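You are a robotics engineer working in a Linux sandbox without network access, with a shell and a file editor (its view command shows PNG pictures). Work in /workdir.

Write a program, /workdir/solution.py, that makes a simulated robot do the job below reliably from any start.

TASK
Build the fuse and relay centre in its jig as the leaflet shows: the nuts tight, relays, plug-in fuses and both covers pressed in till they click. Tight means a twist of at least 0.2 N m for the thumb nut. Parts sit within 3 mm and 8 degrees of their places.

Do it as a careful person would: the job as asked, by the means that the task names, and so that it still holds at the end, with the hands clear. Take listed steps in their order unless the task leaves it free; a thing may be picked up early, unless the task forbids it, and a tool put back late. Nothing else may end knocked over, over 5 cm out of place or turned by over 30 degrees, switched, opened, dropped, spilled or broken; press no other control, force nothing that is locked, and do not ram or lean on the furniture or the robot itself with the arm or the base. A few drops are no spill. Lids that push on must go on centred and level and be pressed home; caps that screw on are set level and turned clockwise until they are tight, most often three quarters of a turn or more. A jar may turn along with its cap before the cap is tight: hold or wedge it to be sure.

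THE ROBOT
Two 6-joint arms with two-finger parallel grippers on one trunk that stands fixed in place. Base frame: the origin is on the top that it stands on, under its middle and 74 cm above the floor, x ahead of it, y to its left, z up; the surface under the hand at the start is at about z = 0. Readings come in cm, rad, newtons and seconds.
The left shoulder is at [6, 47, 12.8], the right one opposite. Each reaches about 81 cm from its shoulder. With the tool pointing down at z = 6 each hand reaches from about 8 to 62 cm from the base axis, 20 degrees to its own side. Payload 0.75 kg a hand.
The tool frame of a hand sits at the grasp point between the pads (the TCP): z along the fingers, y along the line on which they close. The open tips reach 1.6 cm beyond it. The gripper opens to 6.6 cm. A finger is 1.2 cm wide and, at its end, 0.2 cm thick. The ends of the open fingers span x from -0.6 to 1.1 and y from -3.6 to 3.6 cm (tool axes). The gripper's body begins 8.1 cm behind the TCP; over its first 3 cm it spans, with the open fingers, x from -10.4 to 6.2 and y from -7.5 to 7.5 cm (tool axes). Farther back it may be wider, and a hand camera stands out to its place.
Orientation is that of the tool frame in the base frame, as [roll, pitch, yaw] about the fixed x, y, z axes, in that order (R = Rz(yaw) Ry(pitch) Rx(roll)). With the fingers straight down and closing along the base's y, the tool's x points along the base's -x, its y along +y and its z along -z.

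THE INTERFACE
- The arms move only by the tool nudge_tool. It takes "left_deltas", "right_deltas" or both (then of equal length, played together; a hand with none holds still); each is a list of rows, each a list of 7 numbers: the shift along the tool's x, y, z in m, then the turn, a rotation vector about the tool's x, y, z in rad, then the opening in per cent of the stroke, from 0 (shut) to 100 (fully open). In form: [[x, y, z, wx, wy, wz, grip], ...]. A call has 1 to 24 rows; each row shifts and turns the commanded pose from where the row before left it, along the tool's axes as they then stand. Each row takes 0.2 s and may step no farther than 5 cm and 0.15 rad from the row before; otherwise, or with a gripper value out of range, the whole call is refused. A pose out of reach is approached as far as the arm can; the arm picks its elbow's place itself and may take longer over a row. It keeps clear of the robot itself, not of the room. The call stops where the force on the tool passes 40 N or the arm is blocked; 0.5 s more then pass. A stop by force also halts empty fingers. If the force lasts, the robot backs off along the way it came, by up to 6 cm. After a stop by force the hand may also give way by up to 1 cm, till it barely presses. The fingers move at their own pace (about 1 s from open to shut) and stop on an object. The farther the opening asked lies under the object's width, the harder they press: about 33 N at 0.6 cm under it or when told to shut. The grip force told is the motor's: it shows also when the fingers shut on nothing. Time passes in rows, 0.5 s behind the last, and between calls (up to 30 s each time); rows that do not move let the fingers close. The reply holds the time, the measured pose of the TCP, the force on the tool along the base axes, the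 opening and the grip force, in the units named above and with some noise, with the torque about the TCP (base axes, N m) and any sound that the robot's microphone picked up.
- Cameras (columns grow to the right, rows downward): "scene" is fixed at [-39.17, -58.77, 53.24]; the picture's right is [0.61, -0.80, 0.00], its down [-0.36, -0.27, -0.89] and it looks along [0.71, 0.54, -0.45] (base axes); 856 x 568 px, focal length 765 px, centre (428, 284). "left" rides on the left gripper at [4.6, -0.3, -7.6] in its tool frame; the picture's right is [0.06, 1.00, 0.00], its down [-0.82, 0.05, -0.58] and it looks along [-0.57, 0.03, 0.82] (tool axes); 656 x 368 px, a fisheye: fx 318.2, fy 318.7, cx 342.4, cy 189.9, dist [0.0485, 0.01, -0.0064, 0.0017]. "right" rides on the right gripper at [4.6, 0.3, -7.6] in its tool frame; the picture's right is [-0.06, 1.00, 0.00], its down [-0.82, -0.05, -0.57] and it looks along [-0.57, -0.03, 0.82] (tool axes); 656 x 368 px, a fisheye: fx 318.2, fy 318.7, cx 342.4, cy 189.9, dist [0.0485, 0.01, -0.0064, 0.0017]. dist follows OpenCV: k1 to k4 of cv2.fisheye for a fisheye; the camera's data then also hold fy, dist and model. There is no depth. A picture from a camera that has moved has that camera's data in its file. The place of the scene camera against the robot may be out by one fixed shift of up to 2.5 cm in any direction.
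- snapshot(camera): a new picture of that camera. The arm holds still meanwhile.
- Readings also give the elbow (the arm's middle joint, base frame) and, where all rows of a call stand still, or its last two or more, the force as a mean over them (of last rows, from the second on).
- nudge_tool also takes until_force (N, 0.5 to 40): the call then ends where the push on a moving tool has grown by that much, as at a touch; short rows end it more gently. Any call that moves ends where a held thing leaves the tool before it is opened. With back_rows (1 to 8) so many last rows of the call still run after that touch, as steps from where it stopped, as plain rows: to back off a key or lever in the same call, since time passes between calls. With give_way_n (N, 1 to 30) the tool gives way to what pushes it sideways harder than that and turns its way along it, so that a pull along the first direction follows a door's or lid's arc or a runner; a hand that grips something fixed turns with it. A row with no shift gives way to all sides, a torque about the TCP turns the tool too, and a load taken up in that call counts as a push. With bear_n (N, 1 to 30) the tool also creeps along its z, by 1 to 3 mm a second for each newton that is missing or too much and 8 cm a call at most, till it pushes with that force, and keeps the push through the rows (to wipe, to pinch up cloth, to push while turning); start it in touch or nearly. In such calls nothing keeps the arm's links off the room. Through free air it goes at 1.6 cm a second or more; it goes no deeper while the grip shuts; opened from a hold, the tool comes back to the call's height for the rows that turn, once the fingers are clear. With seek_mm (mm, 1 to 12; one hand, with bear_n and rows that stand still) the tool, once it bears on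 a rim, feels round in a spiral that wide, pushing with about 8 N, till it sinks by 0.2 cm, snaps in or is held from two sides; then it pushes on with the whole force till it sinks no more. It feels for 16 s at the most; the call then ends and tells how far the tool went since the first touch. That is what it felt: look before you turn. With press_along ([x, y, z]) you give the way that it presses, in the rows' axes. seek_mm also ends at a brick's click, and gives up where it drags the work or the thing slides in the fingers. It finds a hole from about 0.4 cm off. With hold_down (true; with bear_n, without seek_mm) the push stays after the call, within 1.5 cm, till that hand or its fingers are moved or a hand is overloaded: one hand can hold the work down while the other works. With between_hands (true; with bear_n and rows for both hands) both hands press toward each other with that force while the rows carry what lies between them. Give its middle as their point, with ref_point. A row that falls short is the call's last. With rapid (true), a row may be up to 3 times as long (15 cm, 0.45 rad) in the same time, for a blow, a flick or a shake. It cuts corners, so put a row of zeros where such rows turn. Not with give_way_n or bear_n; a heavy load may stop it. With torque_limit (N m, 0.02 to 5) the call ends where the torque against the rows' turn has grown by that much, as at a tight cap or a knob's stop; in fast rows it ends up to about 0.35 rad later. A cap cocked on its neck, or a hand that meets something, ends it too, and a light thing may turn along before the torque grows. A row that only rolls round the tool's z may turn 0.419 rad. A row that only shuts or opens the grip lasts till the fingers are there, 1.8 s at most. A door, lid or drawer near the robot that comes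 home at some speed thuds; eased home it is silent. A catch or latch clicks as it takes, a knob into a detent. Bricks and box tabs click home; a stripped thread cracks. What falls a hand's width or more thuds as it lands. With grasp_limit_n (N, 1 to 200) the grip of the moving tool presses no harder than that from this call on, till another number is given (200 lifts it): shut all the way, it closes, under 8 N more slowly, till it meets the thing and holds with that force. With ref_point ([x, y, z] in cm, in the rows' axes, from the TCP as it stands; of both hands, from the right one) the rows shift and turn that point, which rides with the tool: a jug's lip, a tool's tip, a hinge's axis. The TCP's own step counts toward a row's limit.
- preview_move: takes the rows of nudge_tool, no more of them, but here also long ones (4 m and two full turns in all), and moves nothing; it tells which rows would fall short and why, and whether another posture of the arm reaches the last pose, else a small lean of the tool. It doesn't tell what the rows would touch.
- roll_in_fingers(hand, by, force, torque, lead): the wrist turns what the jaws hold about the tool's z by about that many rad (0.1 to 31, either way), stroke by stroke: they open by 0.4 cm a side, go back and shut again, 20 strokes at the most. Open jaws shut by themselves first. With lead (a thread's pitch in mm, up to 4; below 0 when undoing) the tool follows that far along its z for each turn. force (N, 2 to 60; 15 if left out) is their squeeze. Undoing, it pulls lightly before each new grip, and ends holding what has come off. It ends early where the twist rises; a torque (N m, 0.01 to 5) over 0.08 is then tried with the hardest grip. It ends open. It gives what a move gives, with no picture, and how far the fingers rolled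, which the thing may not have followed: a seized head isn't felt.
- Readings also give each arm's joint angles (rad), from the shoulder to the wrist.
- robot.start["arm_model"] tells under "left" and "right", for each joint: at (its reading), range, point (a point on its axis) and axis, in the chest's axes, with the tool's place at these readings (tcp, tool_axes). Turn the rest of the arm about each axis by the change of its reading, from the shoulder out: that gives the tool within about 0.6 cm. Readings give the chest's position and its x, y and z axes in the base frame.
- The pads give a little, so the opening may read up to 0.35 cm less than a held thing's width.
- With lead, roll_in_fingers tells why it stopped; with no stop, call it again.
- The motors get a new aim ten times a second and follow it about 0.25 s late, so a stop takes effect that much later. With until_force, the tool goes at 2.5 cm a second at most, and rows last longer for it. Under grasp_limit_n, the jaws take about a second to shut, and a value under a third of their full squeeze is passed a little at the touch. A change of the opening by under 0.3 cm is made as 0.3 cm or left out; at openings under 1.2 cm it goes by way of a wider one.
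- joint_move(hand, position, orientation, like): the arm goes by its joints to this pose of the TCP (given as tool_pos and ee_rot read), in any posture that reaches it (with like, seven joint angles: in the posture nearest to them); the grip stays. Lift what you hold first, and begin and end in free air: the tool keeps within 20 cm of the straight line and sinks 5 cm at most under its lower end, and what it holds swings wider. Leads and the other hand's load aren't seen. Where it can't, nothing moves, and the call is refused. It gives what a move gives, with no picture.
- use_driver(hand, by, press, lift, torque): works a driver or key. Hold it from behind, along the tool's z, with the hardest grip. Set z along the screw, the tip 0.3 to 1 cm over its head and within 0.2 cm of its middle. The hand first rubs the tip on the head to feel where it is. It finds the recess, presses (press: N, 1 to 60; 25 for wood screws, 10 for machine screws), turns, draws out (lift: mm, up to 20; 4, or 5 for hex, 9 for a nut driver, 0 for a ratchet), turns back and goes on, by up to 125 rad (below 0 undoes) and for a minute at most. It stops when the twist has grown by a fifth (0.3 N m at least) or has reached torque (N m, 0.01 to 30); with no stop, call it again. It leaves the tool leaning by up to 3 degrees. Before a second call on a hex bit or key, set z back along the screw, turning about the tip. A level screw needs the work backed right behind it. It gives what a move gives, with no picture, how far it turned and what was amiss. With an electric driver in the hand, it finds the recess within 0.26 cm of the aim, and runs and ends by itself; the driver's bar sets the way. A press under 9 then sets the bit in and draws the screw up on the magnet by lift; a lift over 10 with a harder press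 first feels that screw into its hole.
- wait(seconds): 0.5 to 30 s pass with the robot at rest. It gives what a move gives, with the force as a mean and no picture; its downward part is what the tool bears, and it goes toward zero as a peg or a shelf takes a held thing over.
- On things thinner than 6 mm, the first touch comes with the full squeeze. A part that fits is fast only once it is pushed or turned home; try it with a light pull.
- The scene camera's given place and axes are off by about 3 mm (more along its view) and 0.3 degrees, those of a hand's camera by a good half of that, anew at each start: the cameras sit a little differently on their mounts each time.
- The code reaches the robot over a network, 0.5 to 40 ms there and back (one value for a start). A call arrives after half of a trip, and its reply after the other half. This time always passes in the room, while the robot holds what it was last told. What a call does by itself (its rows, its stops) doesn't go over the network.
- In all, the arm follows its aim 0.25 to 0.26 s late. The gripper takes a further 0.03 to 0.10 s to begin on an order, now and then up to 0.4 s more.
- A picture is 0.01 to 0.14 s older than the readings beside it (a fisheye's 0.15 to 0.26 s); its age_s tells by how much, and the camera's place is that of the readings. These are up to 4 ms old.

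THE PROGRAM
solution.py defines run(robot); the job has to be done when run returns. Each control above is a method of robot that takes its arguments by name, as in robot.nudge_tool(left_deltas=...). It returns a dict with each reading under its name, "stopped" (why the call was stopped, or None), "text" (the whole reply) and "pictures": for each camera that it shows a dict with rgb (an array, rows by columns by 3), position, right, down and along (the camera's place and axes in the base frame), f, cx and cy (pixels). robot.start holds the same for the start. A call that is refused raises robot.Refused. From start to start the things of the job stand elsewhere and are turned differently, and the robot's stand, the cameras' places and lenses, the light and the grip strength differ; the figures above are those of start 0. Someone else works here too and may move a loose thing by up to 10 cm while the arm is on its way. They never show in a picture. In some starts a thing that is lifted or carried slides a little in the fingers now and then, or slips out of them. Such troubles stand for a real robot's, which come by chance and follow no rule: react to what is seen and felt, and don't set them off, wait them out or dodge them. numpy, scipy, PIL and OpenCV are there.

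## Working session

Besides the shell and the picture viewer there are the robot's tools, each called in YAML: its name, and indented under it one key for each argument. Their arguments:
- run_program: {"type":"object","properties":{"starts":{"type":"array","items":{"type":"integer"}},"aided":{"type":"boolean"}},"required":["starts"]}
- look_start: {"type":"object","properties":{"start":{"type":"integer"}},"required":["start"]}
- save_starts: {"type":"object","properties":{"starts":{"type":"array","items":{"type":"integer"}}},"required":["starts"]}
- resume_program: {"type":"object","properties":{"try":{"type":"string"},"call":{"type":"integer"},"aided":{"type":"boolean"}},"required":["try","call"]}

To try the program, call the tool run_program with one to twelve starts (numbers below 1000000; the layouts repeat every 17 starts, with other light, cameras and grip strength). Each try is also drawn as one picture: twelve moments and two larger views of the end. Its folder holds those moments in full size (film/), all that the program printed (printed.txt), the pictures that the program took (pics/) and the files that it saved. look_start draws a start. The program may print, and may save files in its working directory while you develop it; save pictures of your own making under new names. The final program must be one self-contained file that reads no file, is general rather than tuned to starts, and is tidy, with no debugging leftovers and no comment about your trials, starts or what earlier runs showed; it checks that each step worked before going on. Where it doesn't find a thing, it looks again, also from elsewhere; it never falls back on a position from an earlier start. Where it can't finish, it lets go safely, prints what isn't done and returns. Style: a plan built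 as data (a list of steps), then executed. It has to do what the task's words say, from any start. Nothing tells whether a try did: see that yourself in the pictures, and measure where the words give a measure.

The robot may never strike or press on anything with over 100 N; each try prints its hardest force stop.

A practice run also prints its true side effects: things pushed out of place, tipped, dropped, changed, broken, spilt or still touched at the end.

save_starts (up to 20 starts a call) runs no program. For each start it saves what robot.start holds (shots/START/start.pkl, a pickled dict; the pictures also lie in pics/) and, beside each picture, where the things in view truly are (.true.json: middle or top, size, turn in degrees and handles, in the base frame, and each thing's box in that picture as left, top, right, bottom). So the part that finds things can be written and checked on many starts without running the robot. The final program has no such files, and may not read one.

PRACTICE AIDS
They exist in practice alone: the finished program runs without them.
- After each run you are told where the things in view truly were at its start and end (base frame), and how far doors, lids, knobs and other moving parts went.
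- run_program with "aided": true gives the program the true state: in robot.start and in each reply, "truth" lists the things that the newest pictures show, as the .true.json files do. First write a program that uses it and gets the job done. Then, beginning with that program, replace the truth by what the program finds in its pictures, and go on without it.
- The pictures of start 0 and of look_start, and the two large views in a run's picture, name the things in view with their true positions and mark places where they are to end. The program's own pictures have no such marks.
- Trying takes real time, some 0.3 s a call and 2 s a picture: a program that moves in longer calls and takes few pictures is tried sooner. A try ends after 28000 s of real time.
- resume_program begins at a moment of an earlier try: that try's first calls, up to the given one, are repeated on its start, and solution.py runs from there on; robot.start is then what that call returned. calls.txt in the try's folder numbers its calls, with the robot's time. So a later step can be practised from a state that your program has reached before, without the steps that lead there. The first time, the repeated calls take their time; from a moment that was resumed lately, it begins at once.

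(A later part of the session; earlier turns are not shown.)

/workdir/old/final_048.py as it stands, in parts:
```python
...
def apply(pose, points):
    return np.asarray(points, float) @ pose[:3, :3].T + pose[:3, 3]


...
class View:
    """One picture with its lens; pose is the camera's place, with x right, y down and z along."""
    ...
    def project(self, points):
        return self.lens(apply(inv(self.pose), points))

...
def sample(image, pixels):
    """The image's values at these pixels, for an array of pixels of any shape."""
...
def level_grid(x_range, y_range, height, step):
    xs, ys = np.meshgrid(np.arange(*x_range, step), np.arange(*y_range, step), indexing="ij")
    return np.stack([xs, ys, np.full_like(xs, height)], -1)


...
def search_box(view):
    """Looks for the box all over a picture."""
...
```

run_program:
  starts: [101,102,103,104,105,106,107,108,109,110,111,112]
  aided: false

```text
start 101: the program ran to its end; ended at 2048 s after 1566 calls; force stops 2, the hardest at 42 N; side effects: none; picture: runs/048_start101/film.png
truly, at the start (base frame, cm): copper busbar middle [17.6, 33.6, 0.7], turned -18.0 degrees; strip fuse middle [40.3, 22.1, 0.7], turned 97.0 degrees; strip fuse middle [39.8, 33.9, 1.5], turned -37.0 degrees; power relay middle [42.5, 0.1, 1.3], turned 178.0 degrees; power relay middle [30.4, -35.0, 1.3], turned -163.0 degrees; micro relay middle [16.7, 16.6, 0.8], turned -141.0 degrees; micro relay middle [14.6, 6.8, 0.8], turned -134.0 degrees; plug-in fuse middle [19.6, -11.3, 0.5], turned 143.0 degrees; plug-in fuse middle [11.9, -21.1, 0.5], turned 122.0 degrees; plug-in fuse middle [27.6, -10.7, 0.5], turned 163.0 degrees; plug-in fuse middle [20.5, 4.9, 0.5], turned 52.0 degrees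; plug-in fuse middle [13.5, -29.3, 0.5], turned -165.0 degrees; plug-in fuse middle [17.2, -5.3, 0.5], turned 14.0 degrees; thumb nut middle [21.2, 54.3, 1.1], turned -118.0 degrees; thumb nut middle [45.1, 22.5, 1.1], turned 21.0 degrees; thumb nut middle [44.0, 5.6, 1.1], turned 5.0 degrees
truly, at the end (base frame, cm): copper busbar middle [30.4, 19.2, 4.7], turned -90.0 degrees; strip fuse middle [33.0, 16.6, 4.6], turned 90.0 degrees; strip fuse middle [27.9, 16.6, 4.6], turned -90.0 degrees; power relay middle [27.9, 8.2, 3.7], turned -90.0 degrees; power relay middle [33.1, 8.2, 3.7], turned -90.0 degrees; micro relay middle [27.9, 4.0, 3.6], turned -90.0 degrees; micro relay middle [33.1, 4.0, 3.7], turned -90.0 degrees; plug-in fuse middle [27.9, -1.7, 3.4], turned -90.0 degrees; plug-in fuse middle [33.1, 0.9, 3.4], turned -90.0 degrees; plug-in fuse middle [27.9, 0.9, 3.4], turned -90.0 degrees; plug-in fuse middle [33.1, -4.3, 3.4], turned -90.0 degrees; plug-in fuse middle [33.1, -1.7, 3.4], turned -90.0 degrees; plug-in fuse middle [27.9, -4.3, 3.5], turned -90.0 degrees; thumb nut middle [33.1, 19.2, 5.5], turned 103.0 degrees; thumb nut middle [33.1, 14.1, 5.5], turned 171.0 degrees; thumb nut middle [27.9, 14.1, 5.5], turned -62.0 degrees

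start 102: the program ran to its end; ended at 2006 s after 1531 calls; force stops 1, the hardest at 40 N; side effects: none; picture: runs/048_start102/film.png
truly, at the start (base frame, cm): copper busbar middle [37.4, 42.6, 2.0], turned -53.0 degrees; strip fuse middle [18.1, 18.9, 0.7], turned -57.0 degrees; strip fuse middle [43.0, 19.3, 0.7], turned 100.0 degrees; power relay middle [40.2, -13.2, 1.5], turned 21.0 degrees; power relay middle [17.6, -14.7, 1.3], turned -61.0 degrees; micro relay middle [20.9, -5.7, 0.8], turned -111.0 degrees; micro relay middle [9.3, -3.5, 0.8], turned 91.0 degrees; plug-in fuse middle [44.0, -12.0, 0.5], turned 33.0 degrees; plug-in fuse middle [42.6, 6.3, 0.5], turned 58.0 degrees; plug-in fuse middle [40.8, 0.0, 0.5], turned -20.0 degrees; plug-in fuse middle [15.9, -5.3, 0.5], turned -105.0 degrees; plug-in fuse middle [4.8, -21.7, 0.5], turned -119.0 degrees; plug-in fuse middle [35.1, -18.1, 0.5], turned -27.0 degrees; thumb nut middle [41.4, 31.9, 1.9], turned 162.0 degrees; thumb nut middle [33.9, 48.7, 1.1], turned -123.0 degrees; thumb nut middle [9.7, 25.7, 1.1], turned -129.0 degrees
truly, at the end (base frame, cm): copper busbar middle [30.5, 14.2, 4.7], turned -90.0 degrees; strip fuse middle [33.0, 11.7, 4.6], turned -90.0 degrees; strip fuse middle [27.8, 11.6, 4.6], turned 90.0 degrees; power relay middle [27.9, 3.2, 3.7], turned -90.0 degrees; power relay middle [33.1, 3.2, 3.7], turned -90.0 degrees; micro relay middle [27.9, -1.0, 3.7], turned -90.0 degrees; micro relay middle [33.1, -1.0, 3.7], turned -90.0 degrees; plug-in fuse middle [33.1, -4.1, 3.4], turned -90.0 degrees; plug-in fuse middle [27.9, -6.7, 3.4], turned -90.0 degrees; plug-in fuse middle [33.1, -9.3, 3.5], turned -90.0 degrees; plug-in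 fuse middle [27.9, -4.1, 3.4], turned -90.0 degrees; plug-in fuse middle [33.1, -6.7, 3.4], turned -90.0 degrees; plug-in fuse middle [27.9, -9.3, 3.4], turned -90.0 degrees; thumb nut middle [33.1, 9.1, 5.5], turned 7.0 degrees; thumb nut middle [27.9, 14.2, 5.5], turned 39.0 degrees; thumb nut middle [33.1, 14.2, 5.5], turned 72.0 degrees

start 103: the program ran to its end; ended at 1909 s after 1538 calls; force stops 3, the hardest at 43 N; side effects: none; picture: runs/048_start103/film.png
truly, at the start (base frame, cm): copper busbar middle [21.3, 14.4, 1.3], turned -25.0 degrees; strip fuse middle [20.1, 32.0, 1.5], turned 87.0 degrees; strip fuse middle [31.4, 40.5, 0.7], turned -51.0 degrees; power relay middle [30.5, -25.2, 1.8], turned -77.0 degrees; power relay middle [42.7, -16.9, 1.3], turned -19.0 degrees; micro relay middle [11.8, -12.4, 0.8], turned 44.0 degrees; micro relay middle [39.5, -6.5, 1.1], turned 0.0 degrees; plug-in fuse middle [8.2, -28.0, 0.5], turned 48.0 degrees; plug-in fuse middle [38.0, -24.7, 1.0], turned -90.0 degrees; plug-in fuse middle [16.2, -28.1, 0.5], turned 51.0 degrees; plug-in fuse middle [42.3, -49.8, 0.5], turned 106.0 degrees; plug-in fuse middle [32.6, -50.6, 0.5], turned 15.0 degrees; plug-in fuse middle [11.6, -18.4, 0.5], turned 174.0 degrees; thumb nut middle [19.3, 0.0, 1.1], turned 174.0 degrees; thumb nut middle [36.8, 13.3, 1.2], turned 142.0 degrees; thumb nut middle [42.4, 9.0, 1.1], turned 37.0 degrees
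truly, at the end (base frame, cm): copper busbar middle [30.5, 4.1, 4.7], turned -90.0 degrees; strip fuse middle [33.1, 1.5, 4.6], turned 90.0 degrees; strip fuse middle [27.9, 1.6, 4.6], turned -90.0 degrees; power relay middle [33.1, -6.8, 3.7], turned -90.0 degrees; power relay middle [27.9, -6.8, 3.7], turned -90.0 degrees; micro relay middle [33.1, -11.0, 3.7], turned -90.0 degrees; micro relay middle [27.9, -11.0, 3.6], turned -90.0 degrees; plug-in fuse middle [33.1, -14.1, 3.4], turned -90.0 degrees; plug-in fuse middle [27.9, -16.7, 3.5], turned -90.0 degrees; plug-in fuse middle [27.9, -14.1, 3.4], turned -90.0 degrees; plug-in fuse middle [33.1, -19.3, 3.4], turned -90.0 degrees; plug-in fuse middle [33.1, -16.7, 3.5], turned -90.0 degrees; plug-in fuse middle [27.9, -19.3, 3.4], turned -90.0 degrees; thumb nut middle [28.0, 4.1, 5.5], turned -68.0 degrees; thumb nut middle [33.2, 4.1, 5.5], turned -173.0 degrees; thumb nut middle [33.1, -1.0, 5.5], turned -59.0 degrees

start 104: the program ran to its end; ended at 2000 s after 1569 calls; force stops 2, the hardest at 44 N; side effects: none; picture: runs/048_start104/film.png
truly, at the start (base frame, cm): copper busbar middle [26.4, 41.2, 1.5], turned -67.0 degrees; strip fuse middle [17.9, 2.1, 0.7], turned 127.0 degrees; strip fuse middle [25.8, 28.7, 1.5], turned 87.0 degrees; power relay middle [39.6, -14.0, 1.8], turned 0.0 degrees; power relay middle [7.7, -20.9, 1.3], turned -67.0 degrees; micro relay middle [24.0, -40.4, 0.8], turned -49.0 degrees; micro relay middle [15.7, -8.5, 0.8], turned 44.0 degrees; plug-in fuse middle [8.6, -30.3, 0.5], turned 154.0 degrees; plug-in fuse middle [19.9, -35.2, 1.7], turned 180.0 degrees; plug-in fuse middle [40.8, -0.7, 0.5], turned 83.0 degrees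; plug-in fuse middle [15.1, -14.3, 0.5], turned -134.0 degrees; plug-in fuse middle [37.2, -42.3, 0.5], turned -95.0 degrees; plug-in fuse middle [31.3, -42.9, 0.5], turned -35.0 degrees; thumb nut middle [3.1, 14.7, 1.1], turned -41.0 degrees; thumb nut middle [42.0, 16.6, 1.1], turned 16.0 degrees; thumb nut middle [31.1, 23.4, 1.2], turned -174.0 degrees
truly, at the end (base frame, cm): copper busbar middle [30.4, 14.2, 4.7], turned -90.0 degrees; strip fuse middle [33.0, 11.6, 4.6], turned 90.0 degrees; strip fuse middle [27.9, 11.6, 4.6], turned 91.0 degrees; power relay middle [27.9, 3.2, 3.7], turned -90.0 degrees; power relay middle [33.1, 3.2, 3.7], turned -90.0 degrees; micro relay middle [33.1, -1.0, 3.7], turned -90.0 degrees; micro relay middle [27.8, -1.0, 3.7], turned -90.0 degrees; plug-in fuse middle [33.1, -4.1, 3.4], turned -90.0 degrees; plug-in fuse middle [27.9, -6.7, 3.4], turned -90.0 degrees; plug-in fuse middle [33.0, -9.3, 3.4], turned -90.0 degrees; plug-in fuse middle [27.8, -4.1, 3.4], turned -90.0 degrees; plug-in fuse middle [33.1, -6.7, 3.5], turned -90.0 degrees; plug-in fuse middle [27.9, -9.3, 3.4], turned -90.0 degrees; thumb nut middle [27.9, 14.2, 5.5], turned -71.0 degrees; thumb nut middle [27.9, 9.1, 5.5], turned -95.0 degrees; thumb nut middle [33.1, 9.1, 5.5], turned -77.0 degrees

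start 105: the program ran to its end; ended at 1960 s after 1502 calls; force stops 1, the hardest at 40 N; side effects: none; picture: runs/048_start105/film.png
truly, at the start (base frame, cm): copper busbar middle [26.1, 40.2, 1.5], turned 147.0 degrees; strip fuse middle [18.4, 30.0, 0.7], turned -97.0 degrees; strip fuse middle [44.3, 35.3, 0.8], turned 12.0 degrees; power relay middle [7.9, -7.8, 1.3], turned -58.0 degrees; power relay middle [14.8, -0.5, 1.3], turned -152.0 degrees; micro relay middle [35.5, -41.7, 0.8], turned -167.0 degrees; micro relay middle [1.6, -22.9, 0.8], turned 91.0 degrees; plug-in fuse middle [13.1, -15.9, 0.5], turned 38.0 degrees; plug-in fuse middle [19.0, -16.1, 0.5], turned -129.0 degrees; plug-in fuse middle [42.6, -15.1, 0.5], turned 137.0 degrees; plug-in fuse middle [12.2, -23.8, 0.5], turned -144.0 degrees; plug-in fuse middle [44.2, -5.9, 0.5], turned 37.0 degrees; plug-in fuse middle [10.7, -31.7, 0.5], turned -125.0 degrees; thumb nut middle [21.5, 20.6, 1.2], turned -155.0 degrees; thumb nut middle [16.9, 10.3, 1.1], turned 46.0 degrees; thumb nut middle [43.0, 14.7, 1.1], turned -47.0 degrees
truly, at the end (base frame, cm): copper busbar middle [30.5, 14.2, 4.7], turned 90.0 degrees; strip fuse middle [33.0, 11.6, 4.6], turned -90.0 degrees; strip fuse middle [27.9, 11.6, 4.6], turned -90.0 degrees; power relay middle [33.1, 3.2, 3.7], turned -90.0 degrees; power relay middle [27.9, 3.2, 3.7], turned -90.0 degrees; micro relay middle [27.9, -1.0, 3.7], turned -90.0 degrees; micro relay middle [33.1, -1.0, 3.7], turned -90.0 degrees; plug-in fuse middle [33.1, -4.1, 3.4], turned -90.0 degrees; plug-in fuse middle [27.9, -6.7, 3.4], turned -90.0 degrees; plug-in fuse middle [33.1, -9.3, 3.4], turned -90.0 degrees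; plug-in fuse middle [27.9, -4.1, 3.5], turned -90.0 degrees; plug-in fuse middle [33.1, -6.7, 3.4], turned -90.0 degrees; plug-in fuse middle [27.9, -9.3, 3.5], turned -90.0 degrees; thumb nut middle [33.1, 14.2, 5.5], turned 16.0 degrees; thumb nut middle [27.9, 14.2, 5.5], turned -116.0 degrees; thumb nut middle [27.9, 9.1, 5.5], turned 75.0 degrees

start 106: the program ran to its end; ended at 2106 s after 1657 calls; force stops 5, the hardest at 45 N; side effects: none; picture: runs/048_start106/film.png
truly, at the start (base frame, cm): copper busbar middle [20.2, 40.6, 0.7], turned -109.0 degrees; strip fuse middle [45.9, 33.9, 0.7], turned -149.0 degrees; strip fuse middle [13.7, 31.0, 0.7], turned 172.0 degrees; power relay middle [40.8, -16.8, 1.3], turned -68.0 degrees; power relay middle [20.1, -17.8, 1.3], turned 66.0 degrees; micro relay middle [19.4, -22.2, 0.8], turned 168.0 degrees; micro relay middle [14.5, 0.5, 0.8], turned 50.0 degrees; plug-in fuse middle [26.9, -54.7, 0.5], turned -27.0 degrees; plug-in fuse middle [8.6, -16.1, 0.5], turned -175.0 degrees; plug-in fuse middle [20.6, -9.8, 0.5], turned -125.0 degrees; plug-in fuse middle [15.9, -27.3, 0.5], turned -106.0 degrees; plug-in fuse middle [14.5, -36.4, 0.5], turned -83.0 degrees; plug-in fuse middle [27.7, -27.8, 0.5], turned -151.0 degrees; thumb nut middle [55.5, 18.2, 1.1], turned -11.0 degrees; thumb nut middle [21.8, 29.3, 1.9], turned -166.0 degrees; thumb nut middle [15.9, 8.4, 1.1], turned 163.0 degrees
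truly, at the end (base frame, cm): copper busbar middle [30.5, 4.2, 4.7], turned 90.0 degrees; strip fuse middle [33.1, 1.6, 4.6], turned -90.0 degrees; strip fuse middle [27.9, 1.7, 4.6], turned 90.0 degrees; power relay middle [27.9, -6.8, 3.7], turned -90.0 degrees; power relay middle [33.1, -6.8, 3.7], turned -90.0 degrees; micro relay middle [33.1, -11.0, 3.7], turned -90.0 degrees; micro relay middle [27.9, -11.0, 3.7], turned -90.0 degrees; plug-in fuse middle [33.1, -14.1, 3.4], turned -90.0 degrees; plug-in fuse middle [27.9, -16.7, 3.4], turned -90.0 degrees; plug-in fuse middle [33.1, -19.3, 3.4], turned -90.0 degrees; plug-in fuse middle [27.9, -14.1, 3.4], turned -90.0 degrees; plug-in fuse middle [33.1, -16.7, 3.4], turned -90.0 degrees; plug-in fuse middle [27.9, -19.3, 3.5], turned -90.0 degrees; thumb nut middle [33.1, -0.9, 5.5], turned 86.0 degrees; thumb nut middle [33.1, 4.2, 5.5], turned 9.0 degrees; thumb nut middle [27.9, 4.2, 5.5], turned -9.0 degrees

start 107: the program ran to its end; ended at 2008 s after 1556 calls; force stops 1, the hardest at 40 N; side effects: none; picture: runs/048_start107/film.png
truly, at the start (base frame, cm): copper busbar middle [48.2, 30.6, 0.7], turned 135.0 degrees; strip fuse middle [25.6, 26.5, 1.7], turned -23.0 degrees; strip fuse middle [16.7, 19.6, 0.7], turned -3.0 degrees; power relay middle [14.4, 8.5, 1.3], turned -39.0 degrees; power relay middle [23.5, -39.7, 1.3], turned 144.0 degrees; micro relay middle [16.9, 0.5, 0.8], turned -72.0 degrees; micro relay middle [43.9, 8.0, 0.8], turned 28.0 degrees; plug-in fuse middle [12.3, -7.7, 0.5], turned -65.0 degrees; plug-in fuse middle [15.6, -25.4, 0.5], turned 105.0 degrees; plug-in fuse middle [46.9, -39.8, 0.5], turned -68.0 degrees; plug-in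 fuse middle [20.6, -15.3, 0.5], turned -45.0 degrees; plug-in fuse middle [43.7, -9.5, 0.5], turned 63.0 degrees; plug-in fuse middle [39.3, -2.3, 1.0], turned 0.0 degrees; thumb nut middle [36.8, 55.2, 1.1], turned 180.0 degrees; thumb nut middle [20.1, 50.7, 1.1], turned 113.0 degrees; thumb nut middle [11.6, 30.1, 1.1], turned -75.0 degrees
truly, at the end (base frame, cm): copper busbar middle [30.5, 14.2, 4.7], turned -90.0 degrees; strip fuse middle [33.1, 11.6, 4.6], turned -90.0 degrees; strip fuse middle [27.9, 11.6, 4.6], turned -91.0 degrees; power relay middle [27.9, 3.2, 3.7], turned -90.0 degrees; power relay middle [33.1, 3.2, 3.7], turned -90.0 degrees; micro relay middle [33.1, -1.0, 3.7], turned -90.0 degrees; micro relay middle [27.9, -1.0, 3.7], turned -90.0 degrees; plug-in fuse middle [27.9, -6.7, 3.4], turned -90.0 degrees; plug-in fuse middle [33.1, -4.1, 3.4], turned -90.0 degrees; plug-in fuse middle [33.0, -9.3, 3.4], turned -90.0 degrees; plug-in fuse middle [27.9, -4.1, 3.4], turned -90.0 degrees; plug-in fuse middle [33.0, -6.7, 3.4], turned -90.0 degrees; plug-in fuse middle [27.8, -9.3, 3.4], turned -90.0 degrees; thumb nut middle [27.9, 9.1, 5.5], turned 14.0 degrees; thumb nut middle [33.1, 14.2, 5.5], turned -58.0 degrees; thumb nut middle [27.9, 14.2, 5.5], turned 91.0 degrees

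start 108: the program ran to its end; ended at 2026 s after 1609 calls; force stops 0; side effects: none; picture: runs/048_start108/film.png
truly, at the start (base frame, cm): copper busbar middle [41.4, 12.2, 1.2], turned -170.0 degrees; strip fuse middle [39.3, 21.0, 1.6], turned 153.0 degrees; strip fuse middle [28.8, 34.9, 1.0], turned 172.0 degrees; power relay middle [2.5, -25.8, 1.3], turned -81.0 degrees; power relay middle [43.0, -50.8, 1.3], turned -76.0 degrees; micro relay middle [45.1, -23.4, 0.8], turned -55.0 degrees; micro relay middle [43.4, -5.6, 0.8], turned 96.0 degrees; plug-in fuse middle [17.7, -8.9, 0.5], turned 135.0 degrees; plug-in fuse middle [36.8, -27.4, 0.5], turned -173.0 degrees; plug-in fuse middle [23.1, -25.0, 0.9], turned -90.0 degrees; plug-in fuse middle [29.0, -25.1, 1.0], turned -90.0 degrees; plug-in fuse middle [34.8, -52.8, 0.5], turned 162.0 degrees; plug-in fuse middle [59.7, -50.6, 0.5], turned 130.0 degrees; thumb nut middle [18.3, 1.4, 1.1], turned 48.0 degrees; thumb nut middle [32.2, 26.7, 1.9], turned 86.0 degrees; thumb nut middle [9.6, -0.2, 1.1], turned -66.0 degrees
truly, at the end (base frame, cm): copper busbar middle [30.6, 4.2, 4.7], turned 90.0 degrees; strip fuse middle [33.2, 1.7, 4.6], turned 90.0 degrees; strip fuse middle [27.9, 1.6, 4.6], turned 90.0 degrees; power relay middle [33.2, -6.8, 3.7], turned -90.0 degrees; power relay middle [28.0, -6.7, 3.7], turned -90.0 degrees; micro relay middle [33.1, -11.0, 3.7], turned -90.0 degrees; micro relay middle [27.9, -10.9, 3.7], turned -90.0 degrees; plug-in fuse middle [28.0, -16.6, 3.5], turned -90.0 degrees; plug-in fuse middle [33.1, -14.1, 3.4], turned -90.0 degrees; plug-in fuse middle [27.9, -14.0, 3.4], turned -90.0 degrees; plug-in fuse middle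 [33.1, -19.3, 3.5], turned -90.0 degrees; plug-in fuse middle [33.1, -16.7, 3.4], turned -90.0 degrees; plug-in fuse middle [27.9, -19.2, 3.4], turned -90.0 degrees; thumb nut middle [33.1, -0.9, 5.5], turned -143.0 degrees; thumb nut middle [28.0, 4.2, 5.5], turned -25.0 degrees; thumb nut middle [27.9, -0.9, 5.5], turned 149.0 degrees

start 109: the program ran to its end; ended at 2174 s after 1672 calls; force stops 4, the hardest at 41 N; side effects: none; picture: runs/048_start109/film.png
truly, at the start (base frame, cm): copper busbar middle [34.5, 35.4, 1.8], turned 1.0 degrees; strip fuse middle [41.7, 12.6, 0.7], turned -15.0 degrees; strip fuse middle [17.9, 6.3, 0.7], turned 76.0 degrees; power relay middle [21.6, -14.8, 1.8], turned 165.0 degrees; power relay middle [28.3, -53.4, 1.3], turned 44.0 degrees; micro relay middle [3.2, -26.9, 0.8], turned 145.0 degrees; micro relay middle [13.7, -15.4, 0.8], turned 86.0 degrees; plug-in fuse middle [15.1, -30.2, 0.5], turned 74.0 degrees; plug-in fuse middle [19.1, -22.8, 0.5], turned 174.0 degrees; plug-in fuse middle [17.0, -39.4, 0.5], turned -91.0 degrees; plug-in fuse middle [8.5, -14.7, 0.5], turned -42.0 degrees; plug-in fuse middle [47.2, -34.5, 0.5], turned -155.0 degrees; plug-in fuse middle [64.7, -32.4, 0.5], turned 92.0 degrees; thumb nut middle [9.7, 33.4, 1.1], turned 8.0 degrees; thumb nut middle [14.5, 23.8, 1.1], turned 116.0 degrees; thumb nut middle [44.9, 35.0, 1.9], turned -173.0 degrees
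truly, at the end (base frame, cm): copper busbar middle [30.5, 4.0, 4.7], turned -90.0 degrees; strip fuse middle [33.1, 1.5, 4.6], turned -90.0 degrees; strip fuse middle [27.9, 1.5, 4.6], turned 90.0 degrees; power relay middle [28.0, -6.9, 3.7], turned -90.0 degrees; power relay middle [33.2, -6.9, 3.7], turned -90.0 degrees; micro relay middle [33.1, -11.1, 3.7], turned -90.0 degrees; micro relay middle [28.0, -11.1, 3.7], turned -90.0 degrees; plug-in fuse middle [33.2, -14.2, 3.4], turned -90.0 degrees; plug-in fuse middle [27.9, -16.8, 3.4], turned -90.0 degrees; plug-in fuse middle [27.9, -14.2, 3.4], turned -90.0 degrees; plug-in fuse middle [33.1, -19.4, 3.4], turned -90.0 degrees; plug-in fuse middle [33.1, -16.8, 3.4], turned -90.0 degrees; plug-in fuse middle [28.0, -19.4, 3.4], turned -90.0 degrees; thumb nut middle [33.2, 4.1, 5.5], turned -74.0 degrees; thumb nut middle [28.0, 4.1, 5.5], turned -5.0 degrees; thumb nut middle [28.0, -1.0, 5.5], turned 80.0 degrees

start 110: the program ran to its end; ended at 2029 s after 1581 calls; force stops 2, the hardest at 40 N; side effects: none; picture: runs/048_start110/film.png
truly, at the start (base frame, cm): copper busbar middle [21.3, 16.8, 0.7], turned -104.0 degrees; strip fuse middle [17.7, 8.1, 0.7], turned -68.0 degrees; strip fuse middle [50.2, 23.9, 0.7], turned 3.0 degrees; power relay middle [10.3, -5.0, 1.3], turned -138.0 degrees; power relay middle [16.6, -17.3, 1.3], turned -175.0 degrees; micro relay middle [17.2, -1.5, 0.8], turned 114.0 degrees; plug-in fuse middle [7.3, -29.0, 0.5], turned -171.0 degrees; plug-in fuse middle [31.8, -47.1, 0.5], turned -178.0 degrees; plug-in fuse middle [64.4, -29.3, 0.5], turned 52.0 degrees; plug-in fuse middle [43.1, -17.3, 0.5], turned -66.0 degrees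; plug-in fuse middle [25.6, -47.1, 0.5], turned 42.0 degrees; plug-in fuse middle [46.0, -5.1, 0.5], turned 137.0 degrees; thumb nut middle [16.7, 38.8, 1.1], turned 89.0 degrees; thumb nut middle [41.0, 23.2, 1.9], turned -96.0 degrees; thumb nut middle [12.1, 26.5, 1.1], turned 92.0 degrees; thumb nut middle [46.1, 4.4, 1.1], turned 19.0 degrees
truly, at the end (base frame, cm): copper busbar middle [30.4, 9.1, 4.7], turned -90.0 degrees; strip fuse middle [33.0, 6.6, 4.6], turned -90.0 degrees; strip fuse middle [27.9, 6.6, 4.6], turned 90.0 degrees; power relay middle [27.9, -1.8, 3.7], turned -90.0 degrees; power relay middle [33.0, -1.8, 3.7], turned -90.0 degrees; micro relay middle [33.1, -6.0, 3.7], turned -90.0 degrees; micro relay middle [27.9, -6.0, 3.7], turned -90.0 degrees; plug-in fuse middle [33.0, -9.1, 3.4], turned -90.0 degrees; plug-in fuse middle [27.9, -11.7, 3.4], turned -90.0 degrees; plug-in fuse middle [33.0, -14.3, 3.4], turned -90.0 degrees; plug-in fuse middle [27.9, -9.1, 3.5], turned -90.0 degrees; plug-in fuse middle [33.0, -11.7, 3.4], turned -90.0 degrees; plug-in fuse middle [27.8, -14.3, 3.4], turned -90.0 degrees; thumb nut middle [33.1, 9.1, 5.5], turned -59.0 degrees; thumb nut middle [33.1, 4.0, 5.5], turned -177.0 degrees; thumb nut middle [27.9, 9.1, 5.5], turned -36.0 degrees

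start 111: the program ran to its end; ended at 2170 s after 1655 calls; force stops 1, the hardest at 40 N; side effects: none; picture: runs/048_start111/film.png
truly, at the start (base frame, cm): copper busbar middle [24.9, 23.2, 1.5], turned 13.0 degrees; strip fuse middle [25.4, 47.8, 0.7], turned -130.0 degrees; strip fuse middle [34.2, 26.5, 1.6], turned 147.0 degrees; power relay middle [21.0, -7.2, 1.7], turned 157.0 degrees; power relay middle [43.8, -37.9, 1.3], turned 168.0 degrees; micro relay middle [39.7, -9.4, 1.0], turned -48.0 degrees; micro relay middle [32.2, -17.4, 0.8], turned -174.0 degrees; plug-in fuse middle [23.0, -13.9, 1.3], turned -143.0 degrees; plug-in fuse middle [46.2, -24.6, 0.5], turned -24.0 degrees; plug-in fuse middle [39.1, -18.0, 0.5], turned 89.0 degrees; plug-in fuse middle [13.1, -7.0, 0.5], turned 162.0 degrees; plug-in fuse middle [13.8, -13.6, 0.5], turned -85.0 degrees; plug-in fuse middle [21.5, 0.4, 0.7], turned -145.0 degrees; thumb nut middle [12.2, 30.6, 1.1], turned 104.0 degrees; thumb nut middle [16.6, 25.4, 1.1], turned -40.0 degrees; thumb nut middle [17.9, 8.5, 1.1], turned 147.0 degrees
truly, at the end (base frame, cm): copper busbar middle [30.6, 14.2, 4.7], turned -90.0 degrees; strip fuse middle [33.1, 11.6, 4.6], turned 90.0 degrees; strip fuse middle [27.9, 11.6, 4.6], turned 90.0 degrees; power relay middle [27.9, 3.2, 3.7], turned -90.0 degrees; power relay middle [33.1, 3.2, 3.7], turned -90.0 degrees; micro relay middle [27.9, -1.0, 3.7], turned -90.0 degrees; micro relay middle [33.1, -1.0, 3.7], turned -90.0 degrees; plug-in fuse middle [33.2, -4.1, 3.4], turned -90.0 degrees; plug-in fuse middle [28.0, -6.7, 3.4], turned -90.0 degrees; plug-in fuse middle [33.1, -9.3, 3.4], turned -90.0 degrees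; plug-in fuse middle [28.0, -4.1, 3.5], turned -90.0 degrees; plug-in fuse middle [33.2, -6.7, 3.4], turned -90.0 degrees; plug-in fuse middle [27.9, -9.3, 3.5], turned -90.0 degrees; thumb nut middle [33.2, 14.2, 5.5], turned -21.0 degrees; thumb nut middle [28.0, 14.2, 5.5], turned -131.0 degrees; thumb nut middle [28.0, 9.1, 5.5], turned -41.0 degrees

start 112: the program ran to its end; ended at 2000 s after 1560 calls; force stops 1, the hardest at 40 N; side effects: none; picture: runs/048_start112/film.png
truly, at the start (base frame, cm): copper busbar middle [15.3, 26.6, 0.7], turned -67.0 degrees; strip fuse middle [13.8, 0.8, 0.7], turned 92.0 degrees; strip fuse middle [18.6, 12.0, 0.7], turned -117.0 degrees; power relay middle [9.1, -21.4, 1.3], turned -176.0 degrees; power relay middle [61.1, -19.2, 1.3], turned 57.0 degrees; micro relay middle [38.4, -48.2, 0.8], turned -7.0 degrees; micro relay middle [45.7, 2.2, 0.8], turned -134.0 degrees; plug-in fuse middle [24.4, -50.1, 0.5], turned -106.0 degrees; plug-in fuse middle [16.2, -16.0, 0.5], turned -134.0 degrees; plug-in fuse middle [9.2, -8.4, 0.5], turned -113.0 degrees; plug-in fuse middle [31.4, -46.4, 0.5], turned -3.0 degrees; plug-in fuse middle [44.8, -10.9, 0.5], turned 23.0 degrees; plug-in fuse middle [18.5, -8.7, 0.5], turned -175.0 degrees; thumb nut middle [26.9, 18.3, 1.9], turned -177.0 degrees; thumb nut middle [9.4, 11.7, 1.1], turned -11.0 degrees; thumb nut middle [18.1, 42.5, 1.1], turned -73.0 degrees
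truly, at the end (base frame, cm): copper busbar middle [30.5, 9.1, 4.7], turned -90.0 degrees; strip fuse middle [33.1, 6.7, 4.6], turned 90.0 degrees; strip fuse middle [27.9, 6.7, 4.6], turned -90.0 degrees; power relay middle [33.2, -1.8, 3.7], turned -90.0 degrees; power relay middle [28.0, -1.8, 3.7], turned -90.0 degrees; micro relay middle [33.1, -6.0, 3.7], turned -90.0 degrees; micro relay middle [28.0, -6.0, 3.7], turned -90.0 degrees; plug-in fuse middle [33.2, -9.1, 3.4], turned -90.0 degrees; plug-in fuse middle [28.0, -11.7, 3.5], turned -90.0 degrees; plug-in fuse middle [33.1, -14.3, 3.4], turned -90.0 degrees; plug-in fuse middle [27.9, -9.1, 3.4], turned -90.0 degrees; plug-in fuse middle [33.2, -11.7, 3.5], turned -90.0 degrees; plug-in fuse middle [28.0, -14.3, 3.4], turned -90.0 degrees; thumb nut middle [28.0, 9.2, 5.5], turned 60.0 degrees; thumb nut middle [33.2, 4.1, 5.5], turned -102.0 degrees; thumb nut middle [33.2, 9.2, 5.5], turned 112.0 degrees
```

```bash
cd /workdir; ls runs/048_start101 runs/048_start101/film; ls runs/048_start101/pics | wc -l;  ls runs/048_start101/pics | tail -6; cat runs/048_start1*/printed.txt | head; tail -12 runs/048_start101/calls.txt | cut -c1-400; cat dev/colours.py
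```

```text
runs/048_start101:
calls.txt
film
film.png
pics
printed.txt
solution.py

runs/048_start101/film:
00_0s.png
01_55s.png
02_110s.png
03_209s.png
04_322s.png
05_497s.png
06_684s.png
07_895s.png
08_1100s.png
09_1362s.png
10_1686s.png
11_2048s.png
454
978_right.json
978_right.png
988_right.json
988_right.png
992_right.json
992_right.png
1555 2034.9 s nudge_tool
1556 2035.6 s nudge_tool
1557 2036.4 s nudge_tool
1558 2037.1 s nudge_tool
1559 2038.5 s nudge_tool
1560 2039.4 s nudge_tool
1561 2040.4 s nudge_tool
1562 2041.3 s nudge_tool
1563 2042.3 s nudge_tool
1564 2043.3 s wait
1565 2047.5 s nudge_tool
1566 2048.2 s nudge_tool
"""python3 dev/colours.py RUNPREFIX: rectified box from the picture after the last fuse was checked"""
import sys,re; sys.path.insert(0,'/workdir/dev')
from live import *
T=[]
for d in sorted(glob.glob(f'/workdir/runs/{sys.argv[1]}*')):
    L=[l for l in open(d+'/log.txt') if 'CKPT stud cover' in l]
    if not L: continue
    n=int(L[0].split()[0]); b=bench_at(d,n); v=view(d,b,n)
    g=level_grid((-6,6),(-15,15),5.0,0.09); P=apply(b.box.pose,g)
    im=np.clip(sample(v.image,v.project(P)),0,255).astype(np.uint8)
    im=gam(np.ascontiguousarray(im[::-1,::-1,::-1]),0.7); cv2.putText(im,d.split('start')[1],(2,12),0,0.45,(255,255,255)); T.append(im); live_L=globals().get('_L'); 
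while len(T)%3: T.append(T[0]*0)
cv2.imwrite('/workdir/tmp/m.png',np.vstack([np.hstack(T[i:i+3]) for i in range(0,len(T),3)])); print(T[0].shape)
```

View /workdir/runs/048_start101/film.png

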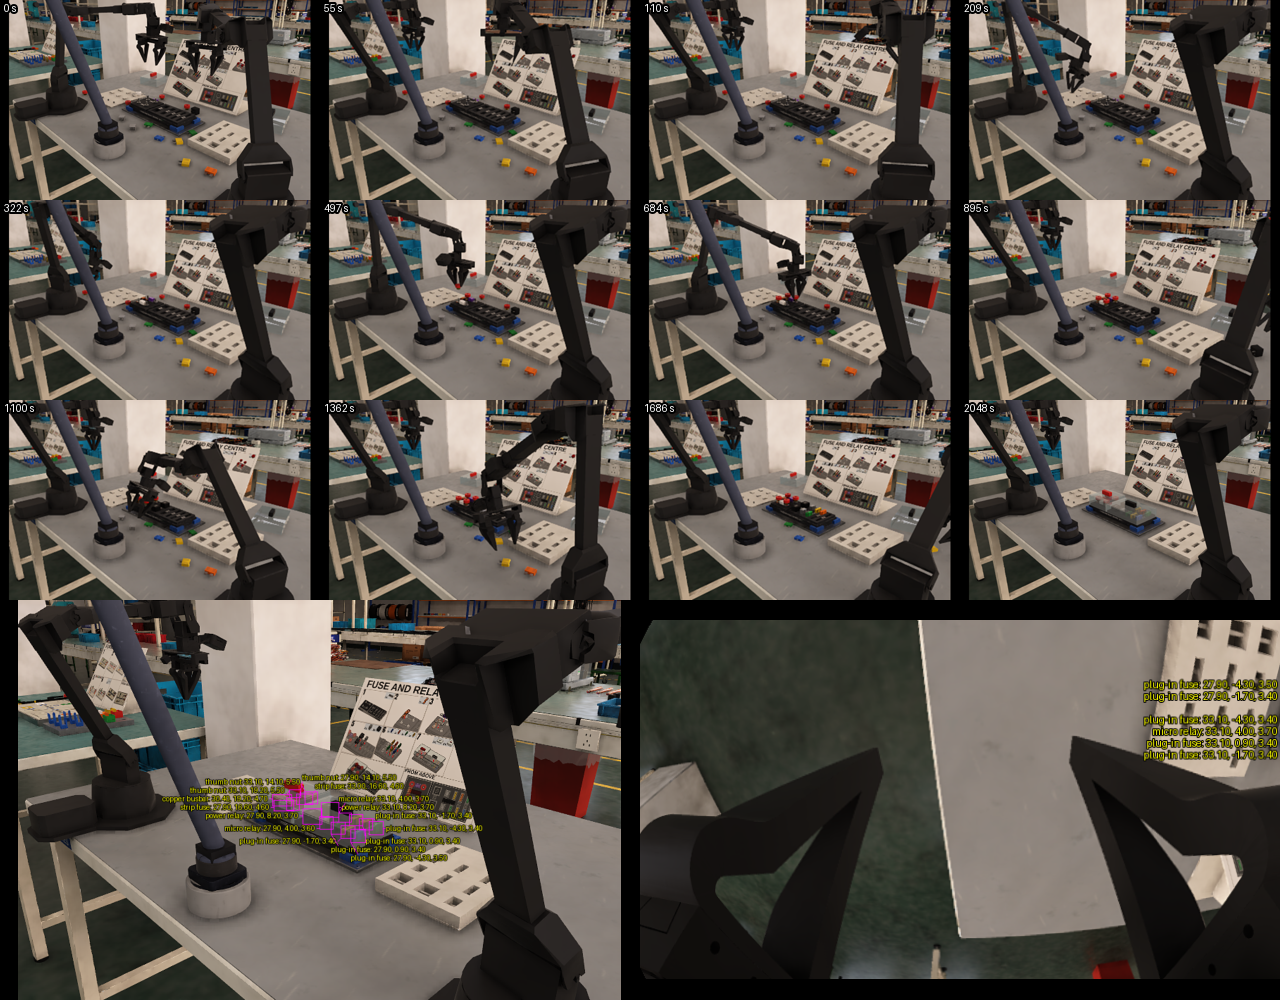

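```bash
cd /workdir; export OMP_NUM_THREADS=1 OPENBLAS_NUM_THREADS=1; cat runs/048_start101/pics/992_right.json | head -c 600; echo; cat > dev/endsheet.py <<'E'
"""python3 dev/endsheet.py RUN: last scene frame crop + the last hand pictures of a final-build run -> tmp/e1.png"""
import sys,glob,json,re,os,cv2,numpy as np
def gam(im,g): return np.uint8(255*(im/255.)**g)
T=[]
for d in sorted(glob.glob(f'/workdir/runs/{sys.argv[1]}_*')):
    last=cv2.imread(sorted(glob.glob(d+'/film/*.png'))[-1]); h,w=last.shape[:2]
    crop=cv2.resize(last[int(.38*h):int(.76*h),int(.28*w):int(.78*w)],None,fx=1,fy=1)
    crop=cv2.resize(crop,(426,215),interpolation=cv2.INTER_CUBIC)
    cv2.putText(crop,d.split('start')[1],(2,14),0,0.55,(0,255,255),2); T.append(gam(crop,0.8))
while len(T)%3: T.append(T[0]*0)
cv2.imwrite('/workdir/tmp/e1.png',np.vstack([np.hstack(T[i:i+3]) for i in range(0,len(T),3)])); print(last.shape)
E
python3 dev/endsheet.py 048; ls runs/048_start101/pics/*.png | sed 's/.*\///' | sort -n | tail -22 | tr '\n' ' '; grep -v "nudge_tool$\|wait$\|snapshot$\|joint_move$" runs/048_start101/calls.txt | head
```

```text
{"position": [42.41, -38.63, 8.82], "right": [0.873, 0.486, 0.041], "down": [0.1753, -0.3912, 0.9035], "along": [0.4551, -0.7816, -0.4266], "f": 318.2, "cx": 342.4, "cy": 189.9, "fy": 318.7, "dist": [0.0485, 0.01, -0.0064, 0.0017], "model": "fisheye", "age_s": 0.206}
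(400, 640, 3)
1480_right.png 1490_right.png 1494_right.png 1501_right.png 1512_right.png 1516_left.png 1519_left.png 1522_left.png 1532_left.png 1536_left.png 1543_left.png 1549_left.png 1559_left.png 1562_left.png 1579_right.png 1582_right.png 1585_right.png 1595_right.png 1598_right.png 1605_right.png 1615_right.png 1619_left.png 
```

View /workdir/tmp/e1.png

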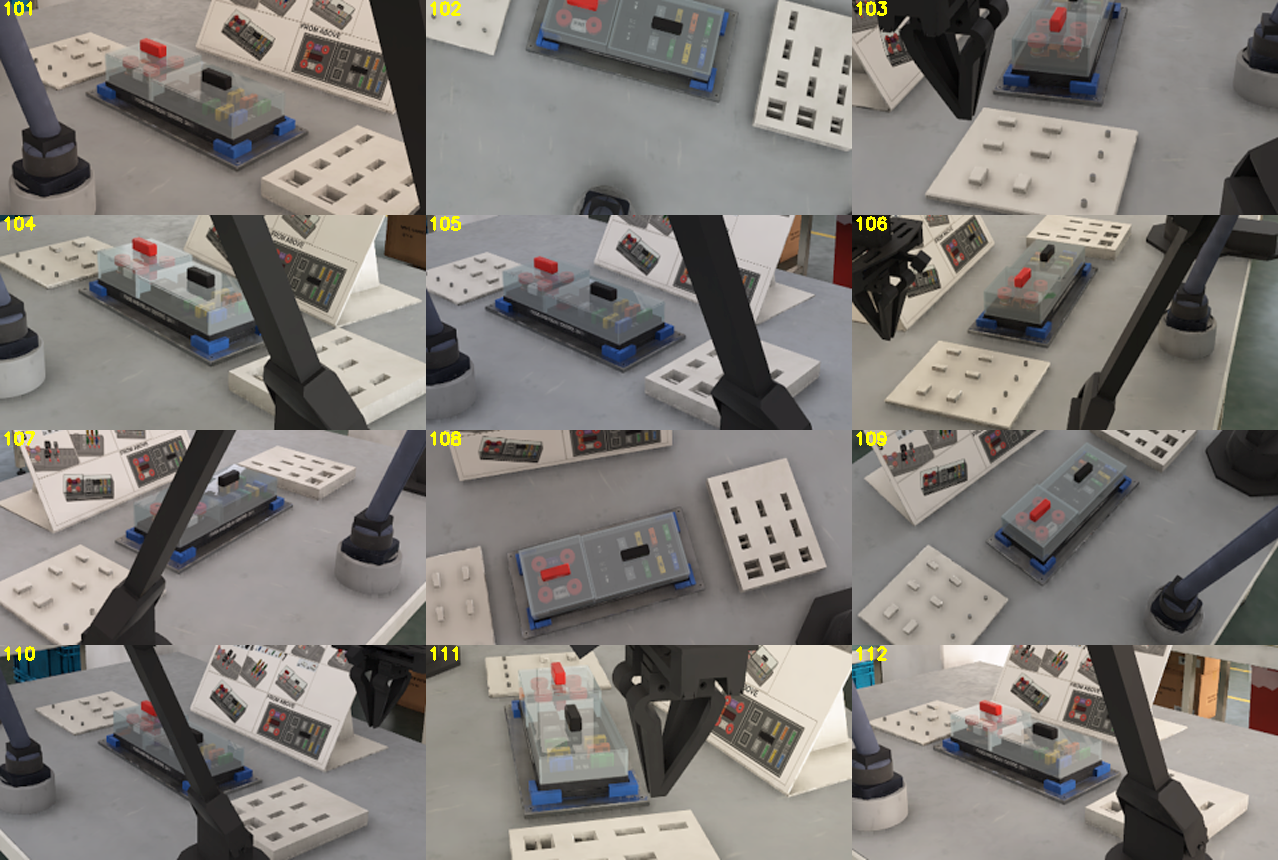

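```bash
cd /workdir; export OMP_NUM_THREADS=1 OPENBLAS_NUM_THREADS=1; cat > dev/verify.py <<'E'
"""python3 dev/verify.py RUN: for final-build runs; rectified box before the covers (tmp/e2.png) and last pictures (tmp/e3.png)"""
import sys,glob,json,re,os,cv2,runpy,numpy as np
G=runpy.run_path('/workdir/old/final_048.py'); globals().update({k:v for k,v in G.items() if not k.startswith('__')})
def gam(im,g): return np.uint8(255*(im/255.)**g)
def load(f):
    d=json.load(open(f[:-4]+'.json')); d['rgb']=cv2.imread(f)[:,:,::-1]; return View(d)
T,U=[],[]
for d in sorted(glob.glob(f'/workdir/runs/{sys.argv[1]}_*')):
    fs=sorted((f for f in glob.glob(d+'/pics/*.png') if 'scene' not in f),key=lambda f:int(os.path.basename(f).split('_')[0]))
    hands=''.join('L' if 'left' in f else 'r' for f in fs)
    m=max(re.finditer('r+',hands),key=lambda m:m.end()-m.start()); ends=[x.end() for x in re.finditer('r+(?=LLLLL)',hands)]
    k=[e for e in ends if e>=m.end()][0]-1
    v=load(fs[k]); fit=search_box(v)
    g=level_grid((-6,6),(-15,15),5.0,0.072); P=apply(fit.pose,g)
    im=np.clip(sample(v.image,v.project(P)),0,255).astype(np.uint8)
    im=gam(np.ascontiguousarray(im[::-1,::-1,::-1]),0.7); cv2.putText(im,d.split('start')[1],(2,12),0,0.45,(0,255,255)); T.append(im)
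    u=gam(cv2.resize(cv2.imread(fs[-1]),(426,239),interpolation=cv2.INTER_AREA),0.8); cv2.putText(u,d.split('start')[1],(2,14),0,0.55,(0,255,255),2); U.append(u)
    print(d[-3:],len(fs),hands[k+1:],'%.2f'%fit.score)
for name,A in (('e2',T),('e3',U)):
    while len(A)%3: A.append(A[0]*0)
    cv2.imwrite(f'/workdir/tmp/{name}.png',np.vstack([np.hstack(A[i:i+3]) for i in range(0,len(A),3)]))
E
python3 dev/verify.py 048
```

```text
101 226 LLLLLLLLLrrrrrrrL 0.29
102 217 LLLLLLLLrrrrrrrr 0.33
103 219 LLLLLLLLLrrrrrrrr 0.26
104 225 LLLLLLLLLLrrrrrrrr 0.23
105 214 LLLLLLLLrrrrrrrr 0.37
106 237 LLLLLLLLrrrrrrrr 0.23
107 221 LLLLLLLLrrrrrrrr 0.39
108 236 LLLLLLLLrrrrrrrrr 0.29
109 243 LLLLLLLLLrrrrrrrr 0.21
110 228 LLLLLLLLLrrrrrrrr 0.34
111 258 LLLLLLLLLLLrrrrrrrr 0.26
112 223 LLLLLLLLrrrrrrrr 0.26
```

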